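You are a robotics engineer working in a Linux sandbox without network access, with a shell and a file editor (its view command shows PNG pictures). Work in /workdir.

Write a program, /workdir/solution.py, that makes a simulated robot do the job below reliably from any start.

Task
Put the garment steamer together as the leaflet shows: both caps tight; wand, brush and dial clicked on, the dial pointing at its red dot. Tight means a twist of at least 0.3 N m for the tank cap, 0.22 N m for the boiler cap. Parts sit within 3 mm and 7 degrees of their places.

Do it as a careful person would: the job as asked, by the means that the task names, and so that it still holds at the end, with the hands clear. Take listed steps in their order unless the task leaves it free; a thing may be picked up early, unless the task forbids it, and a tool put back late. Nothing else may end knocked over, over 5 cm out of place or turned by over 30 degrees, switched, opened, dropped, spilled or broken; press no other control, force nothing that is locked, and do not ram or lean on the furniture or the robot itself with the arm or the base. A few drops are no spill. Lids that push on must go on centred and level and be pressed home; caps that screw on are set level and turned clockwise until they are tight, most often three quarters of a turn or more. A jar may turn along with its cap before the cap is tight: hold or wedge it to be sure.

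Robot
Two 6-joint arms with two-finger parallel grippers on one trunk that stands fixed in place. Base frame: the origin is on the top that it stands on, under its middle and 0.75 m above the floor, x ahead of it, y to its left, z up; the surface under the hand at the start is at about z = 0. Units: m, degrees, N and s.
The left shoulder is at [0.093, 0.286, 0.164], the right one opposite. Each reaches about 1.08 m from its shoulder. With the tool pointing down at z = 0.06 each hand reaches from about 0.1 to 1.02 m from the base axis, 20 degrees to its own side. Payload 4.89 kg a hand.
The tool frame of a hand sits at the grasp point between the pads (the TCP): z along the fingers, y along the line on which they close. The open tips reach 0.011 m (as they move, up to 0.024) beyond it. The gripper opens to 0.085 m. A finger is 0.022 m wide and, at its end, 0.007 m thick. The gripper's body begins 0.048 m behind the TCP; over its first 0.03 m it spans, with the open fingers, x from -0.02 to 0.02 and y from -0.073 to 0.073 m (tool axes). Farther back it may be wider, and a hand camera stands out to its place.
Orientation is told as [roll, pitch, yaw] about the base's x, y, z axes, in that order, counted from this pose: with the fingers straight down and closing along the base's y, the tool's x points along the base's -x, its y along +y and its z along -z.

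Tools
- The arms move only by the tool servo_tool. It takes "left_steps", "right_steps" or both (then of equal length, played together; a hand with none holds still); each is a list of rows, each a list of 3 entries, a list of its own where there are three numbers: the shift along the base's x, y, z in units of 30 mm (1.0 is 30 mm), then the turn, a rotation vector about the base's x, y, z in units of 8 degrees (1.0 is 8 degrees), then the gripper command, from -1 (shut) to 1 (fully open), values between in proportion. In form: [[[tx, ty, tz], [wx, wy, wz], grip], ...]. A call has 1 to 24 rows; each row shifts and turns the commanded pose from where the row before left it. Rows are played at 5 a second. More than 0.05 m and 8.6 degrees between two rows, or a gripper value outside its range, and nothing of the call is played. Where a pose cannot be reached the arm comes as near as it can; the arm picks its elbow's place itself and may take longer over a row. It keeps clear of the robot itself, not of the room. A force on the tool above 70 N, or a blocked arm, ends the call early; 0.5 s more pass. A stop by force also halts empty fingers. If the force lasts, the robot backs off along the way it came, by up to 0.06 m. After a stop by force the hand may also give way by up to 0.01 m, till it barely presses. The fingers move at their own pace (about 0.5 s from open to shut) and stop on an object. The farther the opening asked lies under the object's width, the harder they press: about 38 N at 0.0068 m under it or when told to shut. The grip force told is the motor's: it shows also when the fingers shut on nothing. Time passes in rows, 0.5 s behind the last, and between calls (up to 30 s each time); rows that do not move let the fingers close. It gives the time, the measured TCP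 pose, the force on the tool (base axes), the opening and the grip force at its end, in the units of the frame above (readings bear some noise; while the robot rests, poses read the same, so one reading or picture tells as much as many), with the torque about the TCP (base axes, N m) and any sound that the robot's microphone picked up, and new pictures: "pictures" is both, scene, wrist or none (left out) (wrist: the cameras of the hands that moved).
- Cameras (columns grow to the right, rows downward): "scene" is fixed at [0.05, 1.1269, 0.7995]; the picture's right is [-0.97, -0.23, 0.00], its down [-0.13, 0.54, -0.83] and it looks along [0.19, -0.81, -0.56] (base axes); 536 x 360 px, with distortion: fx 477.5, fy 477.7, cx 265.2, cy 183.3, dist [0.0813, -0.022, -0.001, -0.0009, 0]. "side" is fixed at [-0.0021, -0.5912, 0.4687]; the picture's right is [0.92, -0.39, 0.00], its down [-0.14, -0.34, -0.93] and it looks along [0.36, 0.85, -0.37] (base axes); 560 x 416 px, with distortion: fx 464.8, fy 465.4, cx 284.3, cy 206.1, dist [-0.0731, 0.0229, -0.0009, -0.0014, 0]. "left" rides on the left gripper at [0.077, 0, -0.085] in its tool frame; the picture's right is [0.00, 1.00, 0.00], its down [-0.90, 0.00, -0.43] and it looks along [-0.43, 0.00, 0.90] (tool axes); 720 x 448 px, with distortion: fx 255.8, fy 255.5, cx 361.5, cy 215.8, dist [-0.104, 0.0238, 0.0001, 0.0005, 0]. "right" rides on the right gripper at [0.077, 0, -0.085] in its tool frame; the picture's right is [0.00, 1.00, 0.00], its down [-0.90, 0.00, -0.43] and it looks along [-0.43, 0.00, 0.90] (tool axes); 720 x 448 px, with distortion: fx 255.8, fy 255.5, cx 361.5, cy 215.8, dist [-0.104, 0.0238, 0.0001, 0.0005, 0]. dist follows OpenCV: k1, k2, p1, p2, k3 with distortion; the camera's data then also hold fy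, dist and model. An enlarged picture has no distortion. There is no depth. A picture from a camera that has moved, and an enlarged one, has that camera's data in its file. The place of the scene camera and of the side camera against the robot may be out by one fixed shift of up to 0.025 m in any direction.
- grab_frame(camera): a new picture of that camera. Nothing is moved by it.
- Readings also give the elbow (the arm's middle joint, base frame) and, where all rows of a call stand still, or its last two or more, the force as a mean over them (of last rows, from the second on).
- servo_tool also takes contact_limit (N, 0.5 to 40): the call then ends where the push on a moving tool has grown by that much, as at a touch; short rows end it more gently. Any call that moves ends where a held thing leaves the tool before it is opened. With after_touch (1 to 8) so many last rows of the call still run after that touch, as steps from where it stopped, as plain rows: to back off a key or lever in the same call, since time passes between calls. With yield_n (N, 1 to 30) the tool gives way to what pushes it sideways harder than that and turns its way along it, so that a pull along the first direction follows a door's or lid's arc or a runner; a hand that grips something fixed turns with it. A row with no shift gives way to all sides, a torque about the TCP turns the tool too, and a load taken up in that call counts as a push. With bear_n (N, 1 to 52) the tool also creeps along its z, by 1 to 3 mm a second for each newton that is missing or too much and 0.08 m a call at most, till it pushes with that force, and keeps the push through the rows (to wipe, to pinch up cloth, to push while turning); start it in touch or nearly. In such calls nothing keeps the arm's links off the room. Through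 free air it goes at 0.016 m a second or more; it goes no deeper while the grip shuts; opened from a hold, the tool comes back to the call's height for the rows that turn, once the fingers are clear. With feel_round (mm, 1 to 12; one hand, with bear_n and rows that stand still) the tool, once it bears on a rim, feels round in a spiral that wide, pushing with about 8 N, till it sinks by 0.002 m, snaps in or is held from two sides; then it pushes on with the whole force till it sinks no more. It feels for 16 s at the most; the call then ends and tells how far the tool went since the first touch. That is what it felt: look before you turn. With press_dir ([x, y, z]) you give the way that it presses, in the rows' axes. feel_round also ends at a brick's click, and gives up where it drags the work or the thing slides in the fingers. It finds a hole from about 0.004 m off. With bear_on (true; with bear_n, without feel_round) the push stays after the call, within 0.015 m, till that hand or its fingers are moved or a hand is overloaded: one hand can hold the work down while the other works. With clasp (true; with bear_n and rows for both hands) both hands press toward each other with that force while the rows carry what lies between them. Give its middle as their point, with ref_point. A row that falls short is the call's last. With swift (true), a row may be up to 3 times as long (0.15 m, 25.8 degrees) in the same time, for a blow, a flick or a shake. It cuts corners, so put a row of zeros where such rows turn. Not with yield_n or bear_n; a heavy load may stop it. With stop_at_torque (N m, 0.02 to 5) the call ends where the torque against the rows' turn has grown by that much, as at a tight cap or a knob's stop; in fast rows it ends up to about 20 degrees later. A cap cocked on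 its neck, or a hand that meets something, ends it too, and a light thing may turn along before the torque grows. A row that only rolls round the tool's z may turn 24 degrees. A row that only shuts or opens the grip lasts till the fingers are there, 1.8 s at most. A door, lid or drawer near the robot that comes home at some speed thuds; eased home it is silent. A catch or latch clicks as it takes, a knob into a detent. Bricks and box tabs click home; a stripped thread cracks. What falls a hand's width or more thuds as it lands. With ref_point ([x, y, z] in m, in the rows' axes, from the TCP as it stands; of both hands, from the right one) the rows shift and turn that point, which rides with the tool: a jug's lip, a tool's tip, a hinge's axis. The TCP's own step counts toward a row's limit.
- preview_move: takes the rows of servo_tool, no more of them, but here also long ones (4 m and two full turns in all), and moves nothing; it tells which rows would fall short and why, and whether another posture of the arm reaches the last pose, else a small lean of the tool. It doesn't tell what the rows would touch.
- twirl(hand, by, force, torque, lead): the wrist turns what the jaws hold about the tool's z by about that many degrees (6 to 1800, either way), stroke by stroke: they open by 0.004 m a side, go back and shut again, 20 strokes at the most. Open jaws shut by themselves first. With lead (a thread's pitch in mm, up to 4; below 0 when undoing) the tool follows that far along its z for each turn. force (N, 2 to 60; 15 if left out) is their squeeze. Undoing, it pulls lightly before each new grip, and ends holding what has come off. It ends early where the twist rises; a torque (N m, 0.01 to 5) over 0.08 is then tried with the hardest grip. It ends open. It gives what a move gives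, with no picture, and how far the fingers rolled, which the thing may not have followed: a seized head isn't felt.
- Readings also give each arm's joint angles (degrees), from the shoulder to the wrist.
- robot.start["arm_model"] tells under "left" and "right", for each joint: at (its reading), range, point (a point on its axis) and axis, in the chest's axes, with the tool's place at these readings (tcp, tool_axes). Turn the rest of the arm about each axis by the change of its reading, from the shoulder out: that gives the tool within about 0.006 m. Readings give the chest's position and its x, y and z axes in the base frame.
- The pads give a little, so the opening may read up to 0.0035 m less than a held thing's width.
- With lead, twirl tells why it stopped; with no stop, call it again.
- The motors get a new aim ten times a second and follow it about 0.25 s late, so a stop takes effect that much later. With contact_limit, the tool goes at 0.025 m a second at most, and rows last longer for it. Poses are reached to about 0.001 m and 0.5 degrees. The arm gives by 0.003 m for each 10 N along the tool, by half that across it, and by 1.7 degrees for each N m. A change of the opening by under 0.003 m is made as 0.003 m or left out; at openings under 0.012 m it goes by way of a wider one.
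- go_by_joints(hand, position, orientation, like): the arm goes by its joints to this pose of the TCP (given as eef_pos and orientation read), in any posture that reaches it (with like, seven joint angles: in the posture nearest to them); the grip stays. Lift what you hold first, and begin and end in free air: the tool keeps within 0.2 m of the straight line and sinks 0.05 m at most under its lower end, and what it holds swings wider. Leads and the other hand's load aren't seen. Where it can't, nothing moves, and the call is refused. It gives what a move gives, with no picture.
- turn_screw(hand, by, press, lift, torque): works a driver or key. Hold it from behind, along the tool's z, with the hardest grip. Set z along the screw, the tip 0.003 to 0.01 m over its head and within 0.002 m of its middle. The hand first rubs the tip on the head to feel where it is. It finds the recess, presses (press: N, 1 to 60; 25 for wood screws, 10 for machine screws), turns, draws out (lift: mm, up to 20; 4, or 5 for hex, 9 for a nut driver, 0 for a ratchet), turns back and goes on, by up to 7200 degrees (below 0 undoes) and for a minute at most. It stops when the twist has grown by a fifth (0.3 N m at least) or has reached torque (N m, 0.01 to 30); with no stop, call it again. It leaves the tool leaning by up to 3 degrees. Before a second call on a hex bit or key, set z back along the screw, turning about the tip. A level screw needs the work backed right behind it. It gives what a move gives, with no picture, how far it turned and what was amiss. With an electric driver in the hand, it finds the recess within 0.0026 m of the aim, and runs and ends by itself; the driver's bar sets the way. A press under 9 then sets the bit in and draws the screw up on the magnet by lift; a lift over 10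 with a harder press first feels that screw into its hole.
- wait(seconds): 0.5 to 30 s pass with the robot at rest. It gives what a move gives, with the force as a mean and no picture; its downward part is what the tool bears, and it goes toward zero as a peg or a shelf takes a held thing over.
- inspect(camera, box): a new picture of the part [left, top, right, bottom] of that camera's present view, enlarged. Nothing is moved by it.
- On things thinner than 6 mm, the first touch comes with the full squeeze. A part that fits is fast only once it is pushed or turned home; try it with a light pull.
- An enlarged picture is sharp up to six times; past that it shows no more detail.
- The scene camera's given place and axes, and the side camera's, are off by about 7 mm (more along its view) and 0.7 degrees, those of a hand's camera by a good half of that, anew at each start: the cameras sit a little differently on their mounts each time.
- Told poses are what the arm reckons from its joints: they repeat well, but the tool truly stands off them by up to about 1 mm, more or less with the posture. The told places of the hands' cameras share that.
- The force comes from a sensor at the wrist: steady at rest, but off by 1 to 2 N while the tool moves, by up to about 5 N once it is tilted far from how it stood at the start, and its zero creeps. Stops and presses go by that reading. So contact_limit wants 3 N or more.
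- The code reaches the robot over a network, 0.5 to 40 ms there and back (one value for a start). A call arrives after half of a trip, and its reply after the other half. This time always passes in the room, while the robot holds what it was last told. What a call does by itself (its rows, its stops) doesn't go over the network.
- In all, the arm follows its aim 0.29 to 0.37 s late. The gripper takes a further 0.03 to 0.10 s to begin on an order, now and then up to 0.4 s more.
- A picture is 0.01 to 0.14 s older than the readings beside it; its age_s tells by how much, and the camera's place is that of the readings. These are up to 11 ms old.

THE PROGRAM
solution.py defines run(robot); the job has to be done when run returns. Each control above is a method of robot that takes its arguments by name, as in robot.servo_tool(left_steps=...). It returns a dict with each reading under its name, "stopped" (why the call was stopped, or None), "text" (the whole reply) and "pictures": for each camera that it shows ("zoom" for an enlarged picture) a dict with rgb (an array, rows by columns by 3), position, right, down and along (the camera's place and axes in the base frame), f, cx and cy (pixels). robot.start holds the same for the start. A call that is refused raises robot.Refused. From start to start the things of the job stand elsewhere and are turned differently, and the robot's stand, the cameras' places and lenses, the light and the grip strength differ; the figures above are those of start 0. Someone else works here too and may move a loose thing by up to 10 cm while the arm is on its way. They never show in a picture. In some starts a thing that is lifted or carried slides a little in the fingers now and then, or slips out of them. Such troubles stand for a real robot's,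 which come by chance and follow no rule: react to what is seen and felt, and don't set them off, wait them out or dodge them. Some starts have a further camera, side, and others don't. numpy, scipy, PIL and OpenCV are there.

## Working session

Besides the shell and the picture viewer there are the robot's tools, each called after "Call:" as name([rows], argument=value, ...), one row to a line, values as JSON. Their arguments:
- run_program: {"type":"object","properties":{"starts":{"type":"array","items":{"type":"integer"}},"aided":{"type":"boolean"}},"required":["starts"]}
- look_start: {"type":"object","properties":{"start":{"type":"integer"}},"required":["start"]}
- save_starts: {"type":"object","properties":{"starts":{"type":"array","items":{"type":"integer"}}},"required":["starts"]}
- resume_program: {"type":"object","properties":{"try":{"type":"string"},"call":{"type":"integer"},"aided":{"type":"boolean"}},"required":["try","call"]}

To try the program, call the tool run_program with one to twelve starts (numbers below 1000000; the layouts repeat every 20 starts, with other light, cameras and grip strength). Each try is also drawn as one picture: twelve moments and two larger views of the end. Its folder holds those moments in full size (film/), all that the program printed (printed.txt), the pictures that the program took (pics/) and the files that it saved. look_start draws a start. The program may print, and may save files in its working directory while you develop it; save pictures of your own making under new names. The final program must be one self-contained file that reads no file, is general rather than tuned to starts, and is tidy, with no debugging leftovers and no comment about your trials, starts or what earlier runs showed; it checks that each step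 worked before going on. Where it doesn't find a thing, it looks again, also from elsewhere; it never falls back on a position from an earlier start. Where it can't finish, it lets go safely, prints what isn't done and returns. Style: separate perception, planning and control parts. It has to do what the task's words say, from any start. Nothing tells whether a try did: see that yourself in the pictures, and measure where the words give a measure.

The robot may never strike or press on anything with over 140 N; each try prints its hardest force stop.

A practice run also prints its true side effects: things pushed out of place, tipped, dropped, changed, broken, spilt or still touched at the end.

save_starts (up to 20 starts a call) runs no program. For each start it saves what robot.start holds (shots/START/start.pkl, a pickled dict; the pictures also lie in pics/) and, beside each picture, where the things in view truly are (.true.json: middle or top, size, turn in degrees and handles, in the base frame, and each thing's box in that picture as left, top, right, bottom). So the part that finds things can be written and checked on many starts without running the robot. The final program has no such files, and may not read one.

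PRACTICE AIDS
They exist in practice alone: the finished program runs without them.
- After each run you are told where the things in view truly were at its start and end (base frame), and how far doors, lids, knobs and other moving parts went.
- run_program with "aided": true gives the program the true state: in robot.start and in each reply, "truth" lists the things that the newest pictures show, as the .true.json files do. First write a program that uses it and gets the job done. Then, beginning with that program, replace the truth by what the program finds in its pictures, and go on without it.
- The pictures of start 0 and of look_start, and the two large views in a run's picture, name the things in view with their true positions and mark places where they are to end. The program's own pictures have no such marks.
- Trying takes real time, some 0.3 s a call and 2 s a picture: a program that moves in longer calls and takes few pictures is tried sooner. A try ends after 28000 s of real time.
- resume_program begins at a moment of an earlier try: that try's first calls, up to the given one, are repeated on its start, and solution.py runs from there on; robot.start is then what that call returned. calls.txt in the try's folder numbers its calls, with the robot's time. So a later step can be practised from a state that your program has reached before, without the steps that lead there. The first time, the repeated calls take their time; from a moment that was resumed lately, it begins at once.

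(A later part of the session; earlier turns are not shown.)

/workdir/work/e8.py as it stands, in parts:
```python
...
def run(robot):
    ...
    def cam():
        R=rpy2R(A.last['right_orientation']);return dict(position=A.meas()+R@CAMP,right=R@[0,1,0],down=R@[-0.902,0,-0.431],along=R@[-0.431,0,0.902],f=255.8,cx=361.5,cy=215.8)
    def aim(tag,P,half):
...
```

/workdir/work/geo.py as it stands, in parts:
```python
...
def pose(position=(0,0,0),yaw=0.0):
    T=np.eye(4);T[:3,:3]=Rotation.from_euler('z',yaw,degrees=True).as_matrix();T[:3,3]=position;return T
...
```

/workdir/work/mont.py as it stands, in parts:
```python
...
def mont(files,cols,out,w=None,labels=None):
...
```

View /workdir/work/m.png

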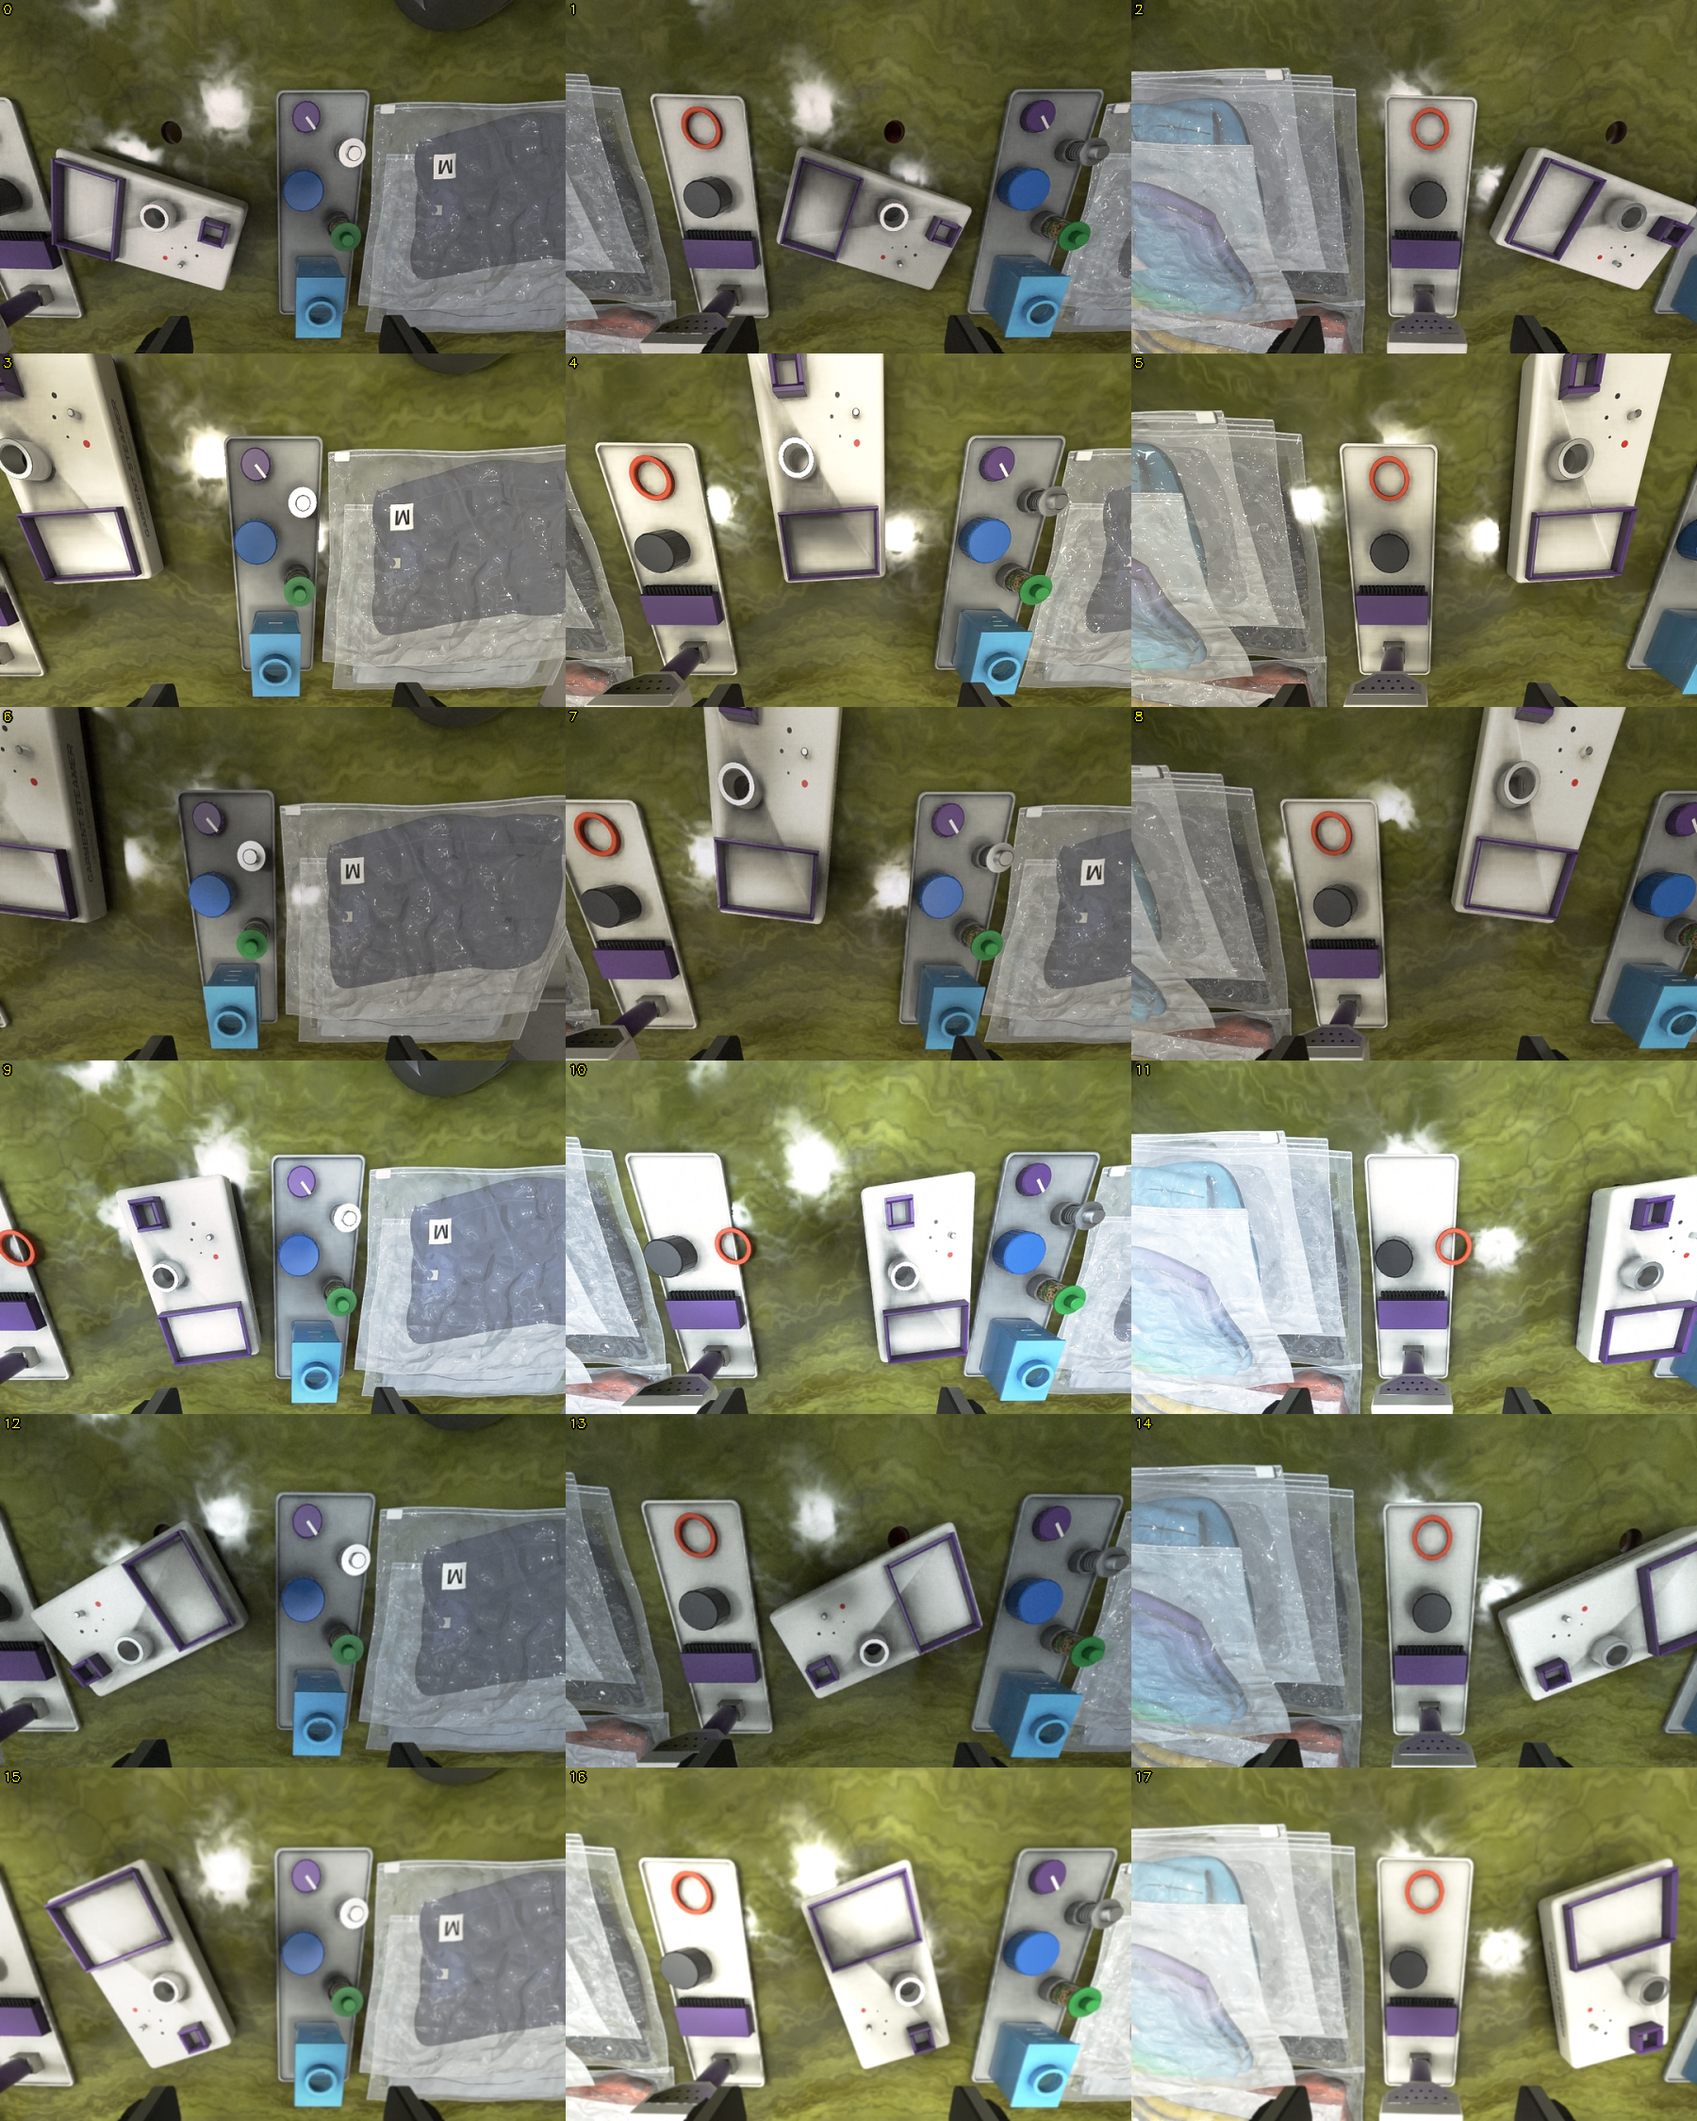

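View /workdir/start0/pics/000_side.png

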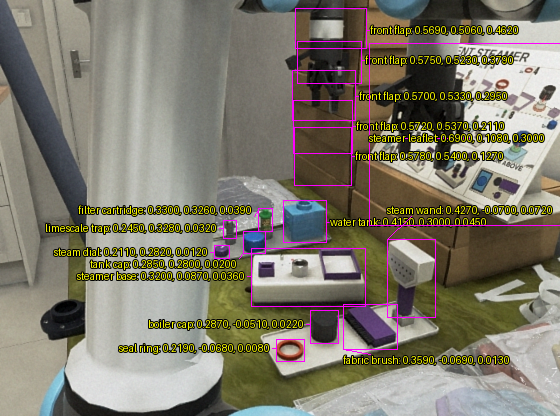

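```bash
mkdir -p /workdir/work/src; cd /workdir; cat > work/src/a_model.py <<'EOF'
"""Puts the garment steamer together in the order of its leaflet.

The right arm does the work and sees with its hand camera; the left arm is swung out of the way.
Sections: geometry, the product, perception, planning, control, the job.
Lengths are in metres and angles in degrees; the sizes of parts are written in millimetres.
"""
import itertools
import math
from dataclasses import dataclass, field

import cv2
import numpy as np
from scipy.spatial.transform import Rotation

# ------------------------------------------------------------------------------------------------
# Geometry
# ------------------------------------------------------------------------------------------------

MM = 1e-3
UP = np.array([0.0, 0.0, 1.0])
inv = np.linalg.inv


def shift(x=0.0, y=0.0, z=0.0):
    T = np.eye(4)
    T[:3, 3] = x, y, z
    return T


def turn(x=0.0, y=0.0, z=0.0):
    """The rotation about the origin by a rotation vector."""
    T = np.eye(4)
    T[:3, :3] = Rotation.from_rotvec([x, y, z], degrees=True).as_matrix()
    return T


def apply(T, points):
    return points @ T[:3, :3].T + T[:3, 3]


def unit(v):
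    return v / np.maximum(np.linalg.norm(v, axis=-1, keepdims=True), 1e-12)


def heading(v):
    return math.degrees(math.atan2(v[1], v[0]))


def wrap(angle):
    return (angle + 180) % 360 - 180


def angle_between(a, b):
    return math.degrees(math.acos(np.clip(unit(a) @ unit(b), -1, 1)))


class Solid:
    """An upright block: round if `half` is a radius, rectangular if it is two half sizes.

    `foot` is its half size at the bottom if it tapers, `bore` that of a hole from the top, and
    `bevel` and `lead` are the chamfers of the top's outer and inner edge. A block that is not
    `sharp` hides and obstructs, but has no edges to measure.
    """

    def __init__(self, half, z, colour=None, at=(0, 0), foot=None, bore=None, bevel=0.0, lead=0.0,
                 sharp=True):
        self.half = np.atleast_1d(half) * MM
        self.foot = self.half if foot is None else np.atleast_1d(foot) * MM
        self.bore = None if bore is None else np.atleast_1d(bore) * MM
        self.round = len(self.half) == 1
        self.low, self.high = z[0] * MM, z[1] * MM
        self.at = np.array(at) * MM
        self.bevel, self.lead = bevel * MM, lead * MM
        self.colour, self.sharp = colour, sharp

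    def _half_at(self, z):
        if self.foot is self.half:
            return self.half
        share = np.clip((np.asarray(z) - self.low) / (self.high - self.low), 0, 1)
        return self.foot + share[..., None] * (self.half - self.foot)

    def _beyond(self, xy, half):
        if self.round:
            return np.hypot(xy[..., 0], xy[..., 1]) - half[..., 0]
        return np.maximum(np.abs(xy[..., 0]) - half[..., 0], np.abs(xy[..., 1]) - half[..., 1])

    def distance(self, points):
        """How far the points lie outside the block at least; negative inside."""
        xy, z = points[..., :2] - self.at, points[..., 2]
        wall = self._beyond(xy, self._half_at(z)) + np.clip(z - self.high + self.bevel, 0, self.bevel)
        outside = np.maximum(wall, np.maximum(self.low - z, z - self.high))
        if self.bore is None:
            return outside
        in_bore = np.clip(z - self.high + self.lead, 0, self.lead) - self._beyond(xy, self.bore)
        return np.maximum(outside, in_bore)

    def _loop(self, half, z, spacing, extent=1.0):
        """Points and tangents along a level outline; `extent` under 1 leaves out the corners."""
        if self.round:
            count = int(np.clip(2 * np.pi * half[0] / spacing, 12, 72))
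            a = np.arange(count) * 2 * np.pi / count
            xy, along = half * np.c_[np.cos(a), np.sin(a)], np.c_[-np.sin(a), np.cos(a)]
        else:
            sx, sy = (np.linspace(-extent, extent, int(np.clip(2 * h / spacing + 1.5, 3, 20))) for h in half)
            xy = half * np.concatenate([np.c_[sx, 0 * sx + side] for side in (-1, 1)]
                                       + [np.c_[0 * sy + side, sy] for side in (-1, 1)])
            along = np.repeat(np.eye(2), [2 * len(sx), 2 * len(sy)], axis=0)
        return np.c_[self.at + xy, np.full(len(xy), z)], np.c_[along, np.zeros(len(xy))]

    def edges(self, eye, spacing):
        """Points and tangents of the creases, and of the outline as seen from `eye`."""
        loops = [(self.half, self.high - self.bevel)]
        if self.high > self.low:
            loops.append((self.foot, self.low))
        if self.bevel:
            loops.append((self.half - self.bevel, self.high))
        if self.bore is not None:
            loops += [(self.bore, self.high - self.lead), (self.bore, self.low)]
        if self.lead:
            loops.append((self.bore + self.lead, self.high))
        lines = [self._loop(half, z, spacing, 0.85) for half, z in loops]
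        if self.round:
            towards = eye[:2] - self.at
            middle = math.atan2(towards[1], towards[0])
            aside = math.acos(min(1.0, self.half[0] / max(np.hypot(*towards), 1e-6)))
            corners = [(math.cos(middle + s * aside), math.sin(middle + s * aside)) for s in (-1, 1)]
        else:
            corners = itertools.product((-1, 1), repeat=2)
        share = np.linspace(0.12, 0.88, min(int((self.high - self.low) / spacing), 16))[:, None]
        for corner in corners:
            bottom = np.r_[self.at + self.foot * corner, self.low]
            top = np.r_[self.at + self.half * corner, self.high]
            lines.append((bottom + share * (top - bottom), np.tile(unit(top - bottom), (len(share), 1))))
        return lines

    def skin(self, spacing):
        """Points spread over the walls and both ends."""
        heights = np.linspace(self.low, self.high - self.bevel, int((self.high - self.low) / spacing) + 2)
        loops = [(self._half_at(z), z) for z in heights]
        for half, z in ((self.foot, self.low), (self.half, self.high)):
            core = np.zeros_like(half) if self.bore is None else self.bore + self.lead
            count = max(int((half - core).min() / spacing), 1)
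            loops += [(core + (half - core) * (k + 0.5) / count, z) for k in range(count)]
        return np.concatenate([self._loop(half, z, spacing)[0] for half, z in loops])


class Shape:
    """Blocks that form one rigid body."""

    def __init__(self, *solids, spacing=4 * MM):
        self.solids = solids
        skins = [solid.skin(spacing) for solid in solids]
        self.skin = np.concatenate(skins)
        self.paint = np.concatenate([[solid.colour or ""] * len(s) for solid, s in zip(solids, skins)])
        self.low, self.high = self.skin.min(0), self.skin.max(0)
        self.middle = (self.low + self.high) / 2
        self.radius = np.linalg.norm(self.skin - self.middle, axis=1).max()

    def distance(self, points):
        return np.min([solid.distance(points) for solid in self.solids], axis=0)

    def edges(self, eye, spacing=2 * MM):
        lines = [line for solid in self.solids if solid.sharp for line in solid.edges(eye, spacing)]
        return np.concatenate([p for p, _ in lines]), np.concatenate([t for _, t in lines])
EOF
cat > work/src/c_percept.py <<'EOF'


# ------------------------------------------------------------------------------------------------
# Perception
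# ------------------------------------------------------------------------------------------------

class View:
    """An enlarged, undistorted picture of the hand camera, with the hand as it stood."""

    def __init__(self, picture, mount, hand):
        self.rgb = picture["rgb"]
        self.focal = np.array([picture["f"], picture.get("fy", picture["f"])])
        self.centre = np.array([picture["cx"], picture["cy"]])
        u, _, vt = np.linalg.svd(np.c_[picture["right"], picture["down"], picture["along"]])
        self.pose = shift(*picture["position"])
        self.pose[:3, :3] = u @ vt
        self.pose = self.pose @ mount
        self.hand = hand
        self.tones = cv2.GaussianBlur(16 * np.sqrt(self.rgb.astype(np.float32) + 8), (0, 0), 0.8)
        self.hsv = cv2.cvtColor(cv2.GaussianBlur(self.rgb.astype(np.float32) / 255, (0, 0), 1.2),
                                cv2.COLOR_RGB2HSV)

    @property
    def eye(self):
        return self.pose[:3, 3]

    def pixels(self, points):
        local = apply(inv(self.pose), points)
        return local[..., :2] / np.maximum(local[..., 2:], MM) * self.focal + self.centre

    def inside(self, uv, margin=3):
        return np.all((uv > margin) & (uv < np.array(self.rgb.shape[1::-1]) - 1 - margin), axis=-1)

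    def sees(self, points, bodies):
        """Which points are in the picture and hidden by neither the bodies nor the hand."""
        seen = self.inside(self.pixels(points))
        seen[seen] = unhidden(points[seen], self.eye, [*bodies, self.hand])
        return seen


def sample(image, uv, method=cv2.INTER_LINEAR):
    grid = np.atleast_2d(uv[..., 0]).astype(np.float32), np.atleast_2d(uv[..., 1]).astype(np.float32)
    values = cv2.remap(image, *grid, method, borderMode=cv2.BORDER_REPLICATE)
    return values.reshape(uv.shape[:-1] + image.shape[2:])


RAY_STEPS = np.r_[np.geomspace(0.6, 12, 9), np.arange(15, 180, 3.0)] * MM


def unhidden(points, eye, bodies):
    """Which points have a free line of sight to the eye. A body is a shape and its pose."""
    length = np.linalg.norm(eye - points, axis=1, keepdims=True)
    rays = points[:, None] + unit(eye - points)[:, None] * np.minimum(RAY_STEPS, length)[..., None]
    free = np.ones(len(points), bool)
    for shape, T in bodies:
        local = apply(inv(T), rays)
        near = np.all((local > shape.low - MM) & (local < shape.high + MM), axis=2) & free[:, None]
        if near.any():
            free[np.nonzero(near)[0][shape.distance(local[near]) < -0.03 * MM]] = False
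    return free


def ramp(value, zero, one):
    return np.clip((value - zero) / (one - zero), 0, 1)


def likeness(hsv, colour):
    """How well pixels match one of the product's colours, from 0 to 1."""
    hue, saturation, value = hsv[..., 0], hsv[..., 1], hsv[..., 2]
    if colour == "black":
        return ramp(saturation, 0.5, 0.3) * ramp(value, 0.62, 0.45)
    if colour == "white":
        return ramp(saturation, 0.4, 0.25) * ramp(value, 0.2, 0.35)
    if colour == "metal":
        return ramp(saturation, 0.4, 0.25)
    middle, width, least = HUES[colour]
    return ramp(np.abs(wrap(hue - middle)), width + 10, width) * ramp(saturation, least - 0.12, least)


def colour_steps(view, uv, normal, reach):
    """Offsets (in pixels) and strengths (0 to 1) of the steps in colour along each normal."""
    offsets = np.arange(-reach - 2.0, reach + 2.5)
    line = uv[:, None] + normal[:, None] * offsets[:, None]
    across = (normal[:, ::-1] * [1, -1])[:, None]
    profile = sum(sample(view.tones, line + across * side) for side in (-1.5, 0, 1.5)) / 3
    slope = np.linalg.norm(profile[:, 2:] - profile[:, :-2], axis=2) / 2
    before, here, after = slope[:, :-2], slope[:, 1:-1], slope[:, 2:]
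    peak = (here > before) & (here >= after)
    between = 0.5 * (before - after) / np.minimum(before - 2 * here + after, -1e-6)
    return offsets[2:-2] + np.where(peak, between, 0), peak * here ** 2 / (here ** 2 + 16)


class EdgeMatch:
    """The edges of a shape that one view should show, and the steps in colour found near them."""

    def __init__(self, view, shape, T, others):
        points, tangents = shape.edges(apply(inv(T), view.eye))
        world = apply(T, points)
        sideways = np.linalg.norm(np.cross(unit(world - view.eye), tangents @ T[:3, :3].T), axis=1)
        seen = (sideways > 0.3) & view.sees(world, [(shape, T), *others])
        self.view, self.points, self.tangents = view, points[seen], tangents[seen]

    def measure(self, T, blur):
        """Looks within about `blur` of the edges at pose T. Offsets are kept in metres."""
        view = self.view
        self.world = apply(T, self.points)
        uv = view.pixels(self.world)
        along = view.pixels(self.world + 1e-4 * self.tangents @ T[:3, :3].T) - uv
        normal = unit(along)[:, ::-1] * [1, -1]
        pixel = apply(inv(view.pose), self.world)[:, 2:] / view.focal[0]
        moved = np.stack([view.pixels(self.world + step) - uv for step in 1e-5 * np.eye(3)], axis=1)
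        self.gradient = (moved * normal[:, None]).sum(2) * pixel / 1e-5
        self.blur = np.maximum(blur, 0.7 * pixel)
        offsets, self.strength = colour_steps(view, uv, normal, int(3 * (self.blur / pixel).mean()) + 2)
        self.offsets = offsets * pixel

    def slopes(self, frame):
        """How far each edge moves for shifts along and turns about the frame's axes."""
        lever = np.cross(self.world - frame[:3, 3], self.gradient)
        return np.c_[self.gradient @ frame[:3, :3], math.radians(1) * lever @ frame[:3, :3]]

    def support(self, moved=0.0):
        return self.strength * np.exp(-0.5 * ((self.offsets - moved) / self.blur) ** 2)


def fit(shape, T, views, others, spread, blurs, axes=None, mount_spread=None):
    """Moves the pose until the shape's edges lie on the pictures' edges.

    `spread` is how far the pose may be off (mm and degrees, along `axes`), and `blurs` how widely
    each round searches (mm). With `mount_spread` the cameras' common error is corrected as well.
    """
    axes = np.eye(4) if axes is None else axes
    spread = np.r_[spread, np.zeros(6) if mount_spread is None else mount_spread] * np.tile([MM] * 3 + [1] * 3, 2)
    total = np.zeros(12)
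    for count, blur in enumerate(blurs):
        if count % 3 == 0:
            matches = [EdgeMatch(view, shape, T, others) for view in views]
            matches = [match for match in matches if len(match.points) > 8]
        frame = axes.copy()
        frame[:3, 3] = apply(T, shape.middle)
        slopes = []
        for match in matches:
            match.measure(T, blur * MM)
            slopes.append(np.c_[match.slopes(frame), -match.slopes(match.view.pose)] * spread)
        step = np.zeros(12)
        for _ in range(6):
            matrix, vector = np.eye(12), -total
            for match, slope in zip(matches, slopes):
                support = match.support((slope @ step)[:, None])
                mass = support.sum(1)
                target = (support * match.offsets).sum(1) / (mass + 1e-9)
                weight = 0.1 * mass / (mass + 0.3) / match.blur[:, 0] ** 2
                matrix = matrix + slope.T @ (slope * weight[:, None])
                vector = vector + slope.T @ (weight * target)
            step = np.linalg.solve(matrix, vector)
        total += step
        step = step * spread
        T = frame @ shift(*step[:3]) @ turn(*step[3:6]) @ inv(frame) @ T
        for view in views if mount_spread is not None else ():
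            view.pose = view.pose @ shift(*step[6:9]) @ turn(*step[9:])
    return T


def agreement(shape, T, view, others):
    """How well a view shows the shape at this pose, from 0 to 1; None if it is out of sight."""
    match = EdgeMatch(view, shape, T, others)
    if len(match.points) < 25:
        return None
    match.measure(T, 0.35 * MM)
    edges = match.support().max(1).mean()
    painted = np.nonzero(shape.paint != "")[0]
    painted = painted[::len(painted) // 300 + 1]
    inner = apply(T, shape.middle + 0.93 * (shape.skin[painted] - shape.middle))
    seen = view.sees(apply(T, shape.skin[painted]), [(shape, T), *others])
    hsv, paint = sample(view.hsv, view.pixels(inner), cv2.INTER_NEAREST), shape.paint[painted]
    colours = [likeness(hsv[seen & (paint == c)], c).mean() for c in set(paint[seen])]
    return edges * ramp(np.mean(colours) if colours else 1.0, 0.1, 0.6)
EOF
cat > work/t1.py <<'EOF'
import pickle,sys,time
exec(open('work/src/a_model.py').read());exec(open('work/src/c_percept.py').read())
sys.path.insert(0,'work');import mont
R0=np.diag([-1.,1.,-1.,1])
def toolpose(r):
    T=shift(*r['tcp']);T[:3,:3]=Rotation.from_euler('xyz',r['rpy'],degrees=True).as_matrix();return T@R0
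def tip(gap): return 0.011+math.sqrt(0.0575**2-(gap/2-0.0055)**2)-0.044
def hand(gap):
    g=gap*500;t=tip(gap)*1000
    return Shape(*[Solid((11.5,4),(t-38,t+.5),at=(0,s*(g+3.6))) for s in(-1,1)],*[Solid((14,15),(-60,t-18),at=(0,s*(g+19))) for s in(-1,1)],spacing=0.01)
DOT=lambda r,a:Solid(r,(50.15,50.15),at=(45+20.5*math.cos(math.radians(a)),-30+20.5*math.sin(math.radians(a))))
BASE=Shape(Solid((100,55),(0,50),'white',sharp=False),Solid((32.8,46.8),(50,64),'purple',at=(-60,0),bore=(28.8,42.8),lead=2),Solid((14.35,12.35),(50,68),'purple',at=(74,22),bore=(9.4,7.4),lead=2),
 Solid(15,(50,72),at=(14,22),bore=9.7,lead=1.2,bevel=0.4),Solid(3,(50,60),at=(45,-30),bevel=1),DOT(2.7,180),DOT(.95,135),DOT(1.4,90),DOT(1.9,45))
HUES=dict(purple=(272,22,0.25),blue=(216,12,0.45),sky=(198,12,0.3),green=(128,25,0.35),red=(10,14,0.5))
SH={'limescale trap':Shape(Solid(8.5,(0,40),'metal'),Solid(13.5,(40,43),'metal'),Solid(7,(43,55),'metal',bevel=1)),
'filter cartridge':Shape(Solid(12,(0,55)),Solid(16.5,(55,58),'green'),Solid(7,(58,70),'green',bevel=1)),
'tank cap':Shape(Solid(23,(0,31),'blue',bevel=1.5)),'boiler cap':Shape(Solid(21,(0,35),'black',bevel=1.4)),'steam dial':Shape(Solid(15,(0,16),'purple',bevel=1.5)),
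'seal ring':Shape(Solid(21,(0,8),'red',bore=15.8)),
'water tank':Shape(Solid((28,42),(0,70),'sky'),Solid(18,(70,82),'sky',bore=13.2,lead=1,bevel=.4)),
'fabric brush':Shape(Solid((43.5,19.4),(0,18),'purple'),Solid((39,4.6),(2,14),'black',at=(0,-24),sharp=False)),
'steam wand':Shape(Solid((9,7),(0,18)),Solid(12.5,(18,90),'purple'),Solid((40,16),(90,108),foot=(20,13),sharp=False),Solid((40,16),(108,135),'white',bevel=1.3))}
def truthpose(t):
    T=shift(*t['centre'][:2],t['foot_top_z'][0])@turn(z=t['yaw'])
    return T@shift(y=0.0045) if 'brush' in t['name'] else T
def overlay(shape,T,v,others=(),k=1.5):
    m=EdgeMatch(v,shape,T,others);im=cv2.resize(v.rgb[:,:,::-1],None,fx=k,fy=k)
    if len(m.points)<3:return im
    m.measure(T,0.35*MM);s=m.support().max(1)
    for u,g in zip(v.pixels(m.world),s): cv2.circle(im,tuple(np.round(((u+.5)*k-.5)*16).astype(int)),20,(0,int(255*g),int(255*(1-g))),-1,cv2.LINE_AA,4)
    return im
def desc(T): return '%7.2f %7.2f %6.2f yaw %7.2f tilt %.2f'%(*(T[:3,3]*1e3),heading(T[:,0]),angle_between(T[:3,2],UP))
def load(s):
    R=pickle.load(open(f'runs/014_start{s}/rec.pkl','rb'))
    for r in R:r['v']=View(r['pic'],np.eye(4),(hand(r['gap']),toolpose(r)))
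    V=[r['v'] for r in R if r['tag'] in('base','survey')];told=V[0].pose.copy();t=time.time()
    B=fit(BASE,truthpose(R[0]['truth']['steamer base']),V,[],(5,5,0,0,0,3),(4,3,2,1.5,1,.7,.5,.35,.25,.25),mount_spread=(3,3,3,.6,.6,.6))
    M=inv(told)@V[0].pose
    print(s,'base',desc(B),'mount',(M[:3,3]*1e3).round(2),Rotation.from_matrix(M[:3,:3]).as_rotvec(degrees=True).round(2),[round(agreement(BASE,B,v,[]) or 0,2) for v in V],round(time.time()-t,1))
    for r in R:
        if r['v'] not in V:r['v'].pose=r['v'].pose@M
    return R,B,M
if __name__=='__main__':
    out={};ims=[]
    for s in(21,27,31,38,44,49):
        R,B,M=load(s)
        for n,sh in SH.items():
            V=[r['v'] for r in R if r['tag'] in('over '+n,'hover '+n)];T0=truthpose(R[-1]['truth'][n]);t=time.time()
            T=fit(sh,T0@shift(1e-3,-1e-3,1e-3),V,[],(3,3,3,1,1,2),(2,1.4,1,.7,.5,.35,.25,.25))
            out.setdefault(n,[]).append('%d d %s %s %s %.1fs'%(s,((T-T0)[:3,3]*1e3).round(2),desc(T),[round(agreement(sh,T,v,[]) or 0,2) for v in V],time.time()-t))
            if s==44: ims+=[overlay(sh,T,v) for v in V]
    for n in out: print(n);print('\n'.join(out[n]))
    mont.mont(ims,4,'work/m.png',500)
EOF
python3 work/t1.py
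```

```text
21 base  322.04  103.26   0.00 yaw   71.28 tilt 0.00 mount [ -0.21   2.97 -12.  ] [0.25 0.04 0.23] [np.float64(0.7), np.float64(0.68), np.float64(0.68), np.float64(0.73), np.float64(0.64), np.float64(0.57), np.float64(0.66)] 0.6
27 base  223.97   58.26   0.00 yaw -176.66 tilt 0.00 mount [-0.4  -0.64  5.8 ] [0.06 0.33 0.26] [np.float64(0.62), np.float64(0.59), np.float64(0.7), np.float64(0.66), np.float64(0.66), np.float64(0.65), np.float64(0.66)] 0.7
31 base  206.05    8.83   0.00 yaw  172.77 tilt 0.00 mount [ 2.05 -1.65  2.91] [-0.25 -0.11 -0.01] [np.float64(0.39), np.float64(0.61), np.float64(0.73), np.float64(0.64), np.float64(0.63), np.float64(0.64), np.float64(0.66)] 0.6
38 base  311.91  164.77   0.00 yaw -172.13 tilt 0.00 mount [ 3.8  -1.7  -7.53] [0.11 0.14 0.27] [np.float64(0.66), np.float64(0.7), np.float64(0.67), np.float64(0.75), np.float64(0.73), np.float64(0.75), np.float64(0.72)] 0.7
44 base  304.33  106.76   0.00 yaw  -63.78 tilt 0.00 mount [2.55 0.78 7.5 ] [-0.05 -0.16 -0.76] [np.float64(0.65), np.float64(0.64), np.float64(0.66), np.float64(0.74), np.float64(0.66), np.float64(0.63), np.float64(0.7)] 0.7
49 base  309.40  112.84   0.00 yaw   18.85 tilt 0.00 mount [2.72 2.39 1.72] [-0.14 -0.43  0.03] [np.float64(0.53), np.float64(0.59), np.float64(0.59), np.float64(0.64), np.float64(0.53), np.float64(0.55), np.float64(0.6)] 0.7
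limescale trap
21 d [ 0.19 -0.74  0.3 ]  245.19  327.26   4.30 yaw  -90.00 tilt 0.07 [np.float64(0.98), np.float64(0.74)] 0.0s
27 d [ 0.68 -0.17  0.06]  245.68  277.83   4.06 yaw  -90.00 tilt 0.11 [np.float64(0.97), np.float64(0.78)] 0.0s
31 d [0.35 0.06 0.19]  245.35  228.06   4.19 yaw  -90.00 tilt 0.08 [np.float64(0.94), np.float64(0.78)] 0.0s
38 d [0.44 0.36 0.83]  245.44  328.36   4.83 yaw  -90.00 tilt 0.23 [np.float64(0.95), np.float64(0.76)] 0.0s
44 d [0.07 0.33 0.34]  245.07  328.33   4.34 yaw  -90.00 tilt 0.17 [np.float64(0.91), np.float64(0.75)] 0.1s
49 d [ 0.02 -0.53  0.  ]  245.02  327.47   4.00 yaw  -90.00 tilt 0.11 [np.float64(0.94), np.float64(0.71)] 0.1s
filter cartridge
21 d [ 0.46 -0.6   0.48]  330.46  325.40   4.48 yaw  -90.00 tilt 0.09 [np.float64(0.85), np.float64(0.69)] 0.0s
27 d [ 0.74 -0.03 -0.16]  330.74  275.97   3.84 yaw  -90.00 tilt 0.09 [np.float64(0.88), np.float64(0.69)] 0.1s
31 d [0.66 0.09 0.22]  330.66  226.09   4.22 yaw  -90.00 tilt 0.49 [np.float64(0.67), np.float64(0.58)] 0.0s
38 d [0.74 0.75 0.54]  330.74  326.75   4.54 yaw  -90.00 tilt 0.11 [np.float64(0.88), np.float64(0.73)] 0.0s
44 d [0.23 0.71 0.21]  330.23  326.71   4.21 yaw  -90.00 tilt 0.19 [np.float64(0.83), np.float64(0.67)] 0.1s
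49 d [-0.12 -0.2   0.47]  329.88  325.80   4.47 yaw  -90.00 tilt 0.12 [np.float64(0.85), np.float64(0.65)] 0.0s
tank cap
21 d [ 0.18 -0.66  0.46]  285.18  279.34   4.46 yaw  -90.01 tilt 0.22 [np.float64(0.91), np.float64(0.7)] 0.0s
27 d [ 0.5  -0.03  0.16]  285.50  229.97   4.16 yaw  -90.00 tilt 0.22 [np.float64(0.92), np.float64(0.73)] 0.0s
31 d [0.48 0.18 0.04]  285.48  180.18   4.04 yaw  -90.00 tilt 0.32 [np.float64(0.93), np.float64(0.72)] 0.0s
38 d [0.7  0.66 0.13]  285.70  280.66   4.13 yaw  -90.00 tilt 0.21 [np.float64(0.96), np.float64(0.77)] 0.0s
44 d [ 0.05  0.6  -0.06]  285.05  280.60   3.94 yaw  -90.00 tilt 0.27 [np.float64(0.9), np.float64(0.67)] 0.1s
49 d [ 0.04 -0.54 -0.2 ]  285.04  279.46   3.80 yaw  -89.99 tilt 0.09 [np.float64(0.91), np.float64(0.67)] 0.0s
boiler cap
21 d [ 0.75 -0.85  0.33]  293.75  -86.85   4.33 yaw  -91.99 tilt 0.39 [np.float64(0.77), np.float64(0.75)] 0.0s
27 d [1.17 0.27 0.05]  296.17 -127.73   4.05 yaw  -91.00 tilt 0.08 [np.float64(0.81), np.float64(0.78)] 0.0s
31 d [ 0.43 -0.02 -0.24]  296.43 -188.02   3.76 yaw  -90.00 tilt 0.23 [np.float64(0.81), np.float64(0.8)] 0.0s
38 d [0.7  0.03 0.05]  288.70 -119.97   4.05 yaw   -0.01 tilt 0.18 [np.float64(0.75), np.float64(0.76)] 0.0s
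44 d [-0.01  1.18 -0.4 ]  296.99  -81.82   3.60 yaw  -88.99 tilt 0.09 [np.float64(0.78), np.float64(0.83)] 0.0s
49 d [ 0.01 -0.19 -0.44]  301.01 -109.19   3.56 yaw    5.00 tilt 0.21 [np.float64(0.8), np.float64(0.73)] 0.0s
steam dial
21 d [ 0.25 -0.62  0.59]  211.25  281.38   4.59 yaw -140.00 tilt 0.09 [np.float64(0.93), np.float64(0.74)] 0.0s
27 d [ 0.84 -0.    0.16]  211.84  232.00   4.16 yaw -140.00 tilt 0.08 [np.float64(0.96), np.float64(0.76)] 0.0s
31 d [0.45 0.3  0.05]  211.45  182.30   4.05 yaw -140.00 tilt 0.16 [np.float64(0.94), np.float64(0.7)] 0.0s
38 d [1.15 0.68 0.14]  212.15  282.68   4.14 yaw -140.00 tilt 0.18 [np.float64(0.96), np.float64(0.81)] 0.0s
44 d [0.02 0.5  0.71]  211.02  282.50   4.71 yaw -140.00 tilt 0.05 [np.float64(0.91), np.float64(0.73)] 0.0s
49 d [ 0.03 -0.2   0.33]  211.03  281.80   4.33 yaw -140.00 tilt 0.17 [np.float64(0.93), np.float64(0.7)] 0.0s
seal ring
21 d [ 0.61 -0.81 -0.5 ]  221.61  -84.81   3.50 yaw  -92.00 tilt 0.50 [np.float64(0.74), np.float64(0.73)] 0.0s
27 d [ 1.32 -0.16 -0.78]  224.32 -127.16   3.22 yaw  -91.00 tilt 0.20 [np.float64(0.89), np.float64(0.79)] 0.0s
31 d [ 0.47  0.49 -0.25]  224.47 -187.51   3.75 yaw  -90.00 tilt 0.37 [np.float64(0.72), np.float64(0.68)] 0.0s
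38 d [ 0.99 -0.2  -0.43]  279.99  -51.20   4.57 yaw  -29.99 tilt 0.44 [np.float64(0.78), np.float64(0.73)] 0.0s
44 d [ 0.22  0.7  -0.66]  225.22  -83.30   3.34 yaw  -89.01 tilt 0.29 [np.float64(0.81), np.float64(0.72)] 0.0s
49 d [ 0.6  -0.01 -1.22]  224.60  -92.01   2.78 yaw  -91.01 tilt 0.37 [np.float64(0.78), np.float64(0.71)] 0.0s
water tank
21 d [ 0.42 -1.05 -0.27]  415.42  298.95   3.73 yaw  -89.96 tilt 0.17 [np.float64(0.66), np.float64(0.65)] 0.1s
27 d [ 1.24 -0.14 -0.44]  416.24  249.86   3.56 yaw  -90.01 tilt 0.19 [np.float64(0.75), np.float64(0.67)] 0.1s
31 d [ 0.95  0.14 -0.4 ]  415.95  200.14   3.60 yaw  -90.12 tilt 0.43 [np.float64(0.72), np.float64(0.63)] 0.1s
38 d [ 1.38  0.36 -0.03]  416.38  300.36   3.97 yaw  -90.02 tilt 0.33 [np.float64(0.67), np.float64(0.7)] 0.1s
44 d [0.55 0.38 0.06]  415.55  300.38   4.06 yaw  -90.00 tilt 0.28 [np.float64(0.71), np.float64(0.63)] 0.1s
49 d [ 0.47 -0.71  0.12]  415.47  299.29   4.12 yaw  -90.07 tilt 0.34 [np.float64(0.66), np.float64(0.61)] 0.1s
fabric brush
21 d [-0.46 -0.39 -1.25]  365.04  -88.54   2.75 yaw  -91.91 tilt 0.54 [np.float64(0.77), np.float64(0.83)] 0.0s
27 d [-0.03  2.33  3.84]  367.47 -126.75   7.84 yaw  -91.15 tilt 1.03 [np.float64(0.65), np.float64(0.79)] 0.0s
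31 d [-1.59  1.88  3.21]  366.91 -187.12   7.21 yaw  -89.88 tilt 0.12 [np.float64(0.6), np.float64(0.47)] 0.0s
38 d [ 0.2  -1.45  3.75]  361.70 -101.45   7.75 yaw  -89.90 tilt 0.11 [np.float64(0.89), np.float64(0.12)] 0.0s
44 d [ 0.42 -0.05  1.34]  368.92  -81.97   5.34 yaw  -89.18 tilt 0.28 [np.float64(0.93), np.float64(0.07)] 0.0s
49 d [-0.69 -0.17  2.44]  367.81  -95.25   6.44 yaw  -90.98 tilt 0.80 [np.float64(0.86), np.float64(0.72)] 0.0s
steam wand
21 d [ 0.27 -2.63  1.17]  429.27  -92.63   5.17 yaw  -92.17 tilt 0.79 [np.float64(0.53), np.float64(0.51)] 0.1s
27 d [ 0.66 -0.51 -1.26]  431.66 -130.51   2.74 yaw  -90.73 tilt 0.70 [np.float64(0.57), np.float64(0.43)] 0.1s
31 d [-0.04 -0.47  0.66]  431.96 -190.47   4.66 yaw  -90.02 tilt 0.74 [np.float64(0.49), np.float64(0.41)] 0.1s
38 d [ 0.37 -1.78  2.02]  425.37 -101.78   6.02 yaw  -89.90 tilt 0.24 [np.float64(0.43), np.float64(0.52)] 0.1s
44 d [ 0.01 -1.77  3.26]  433.01  -82.77   7.26 yaw  -89.13 tilt 0.70 [np.float64(0.52), np.float64(0.49)] 0.1s
49 d [ 0.15 -0.94  0.55]  432.15  -96.94   4.55 yaw  -91.44 tilt 0.24 [np.float64(0.45), np.float64(0.48)] 0.1s
```

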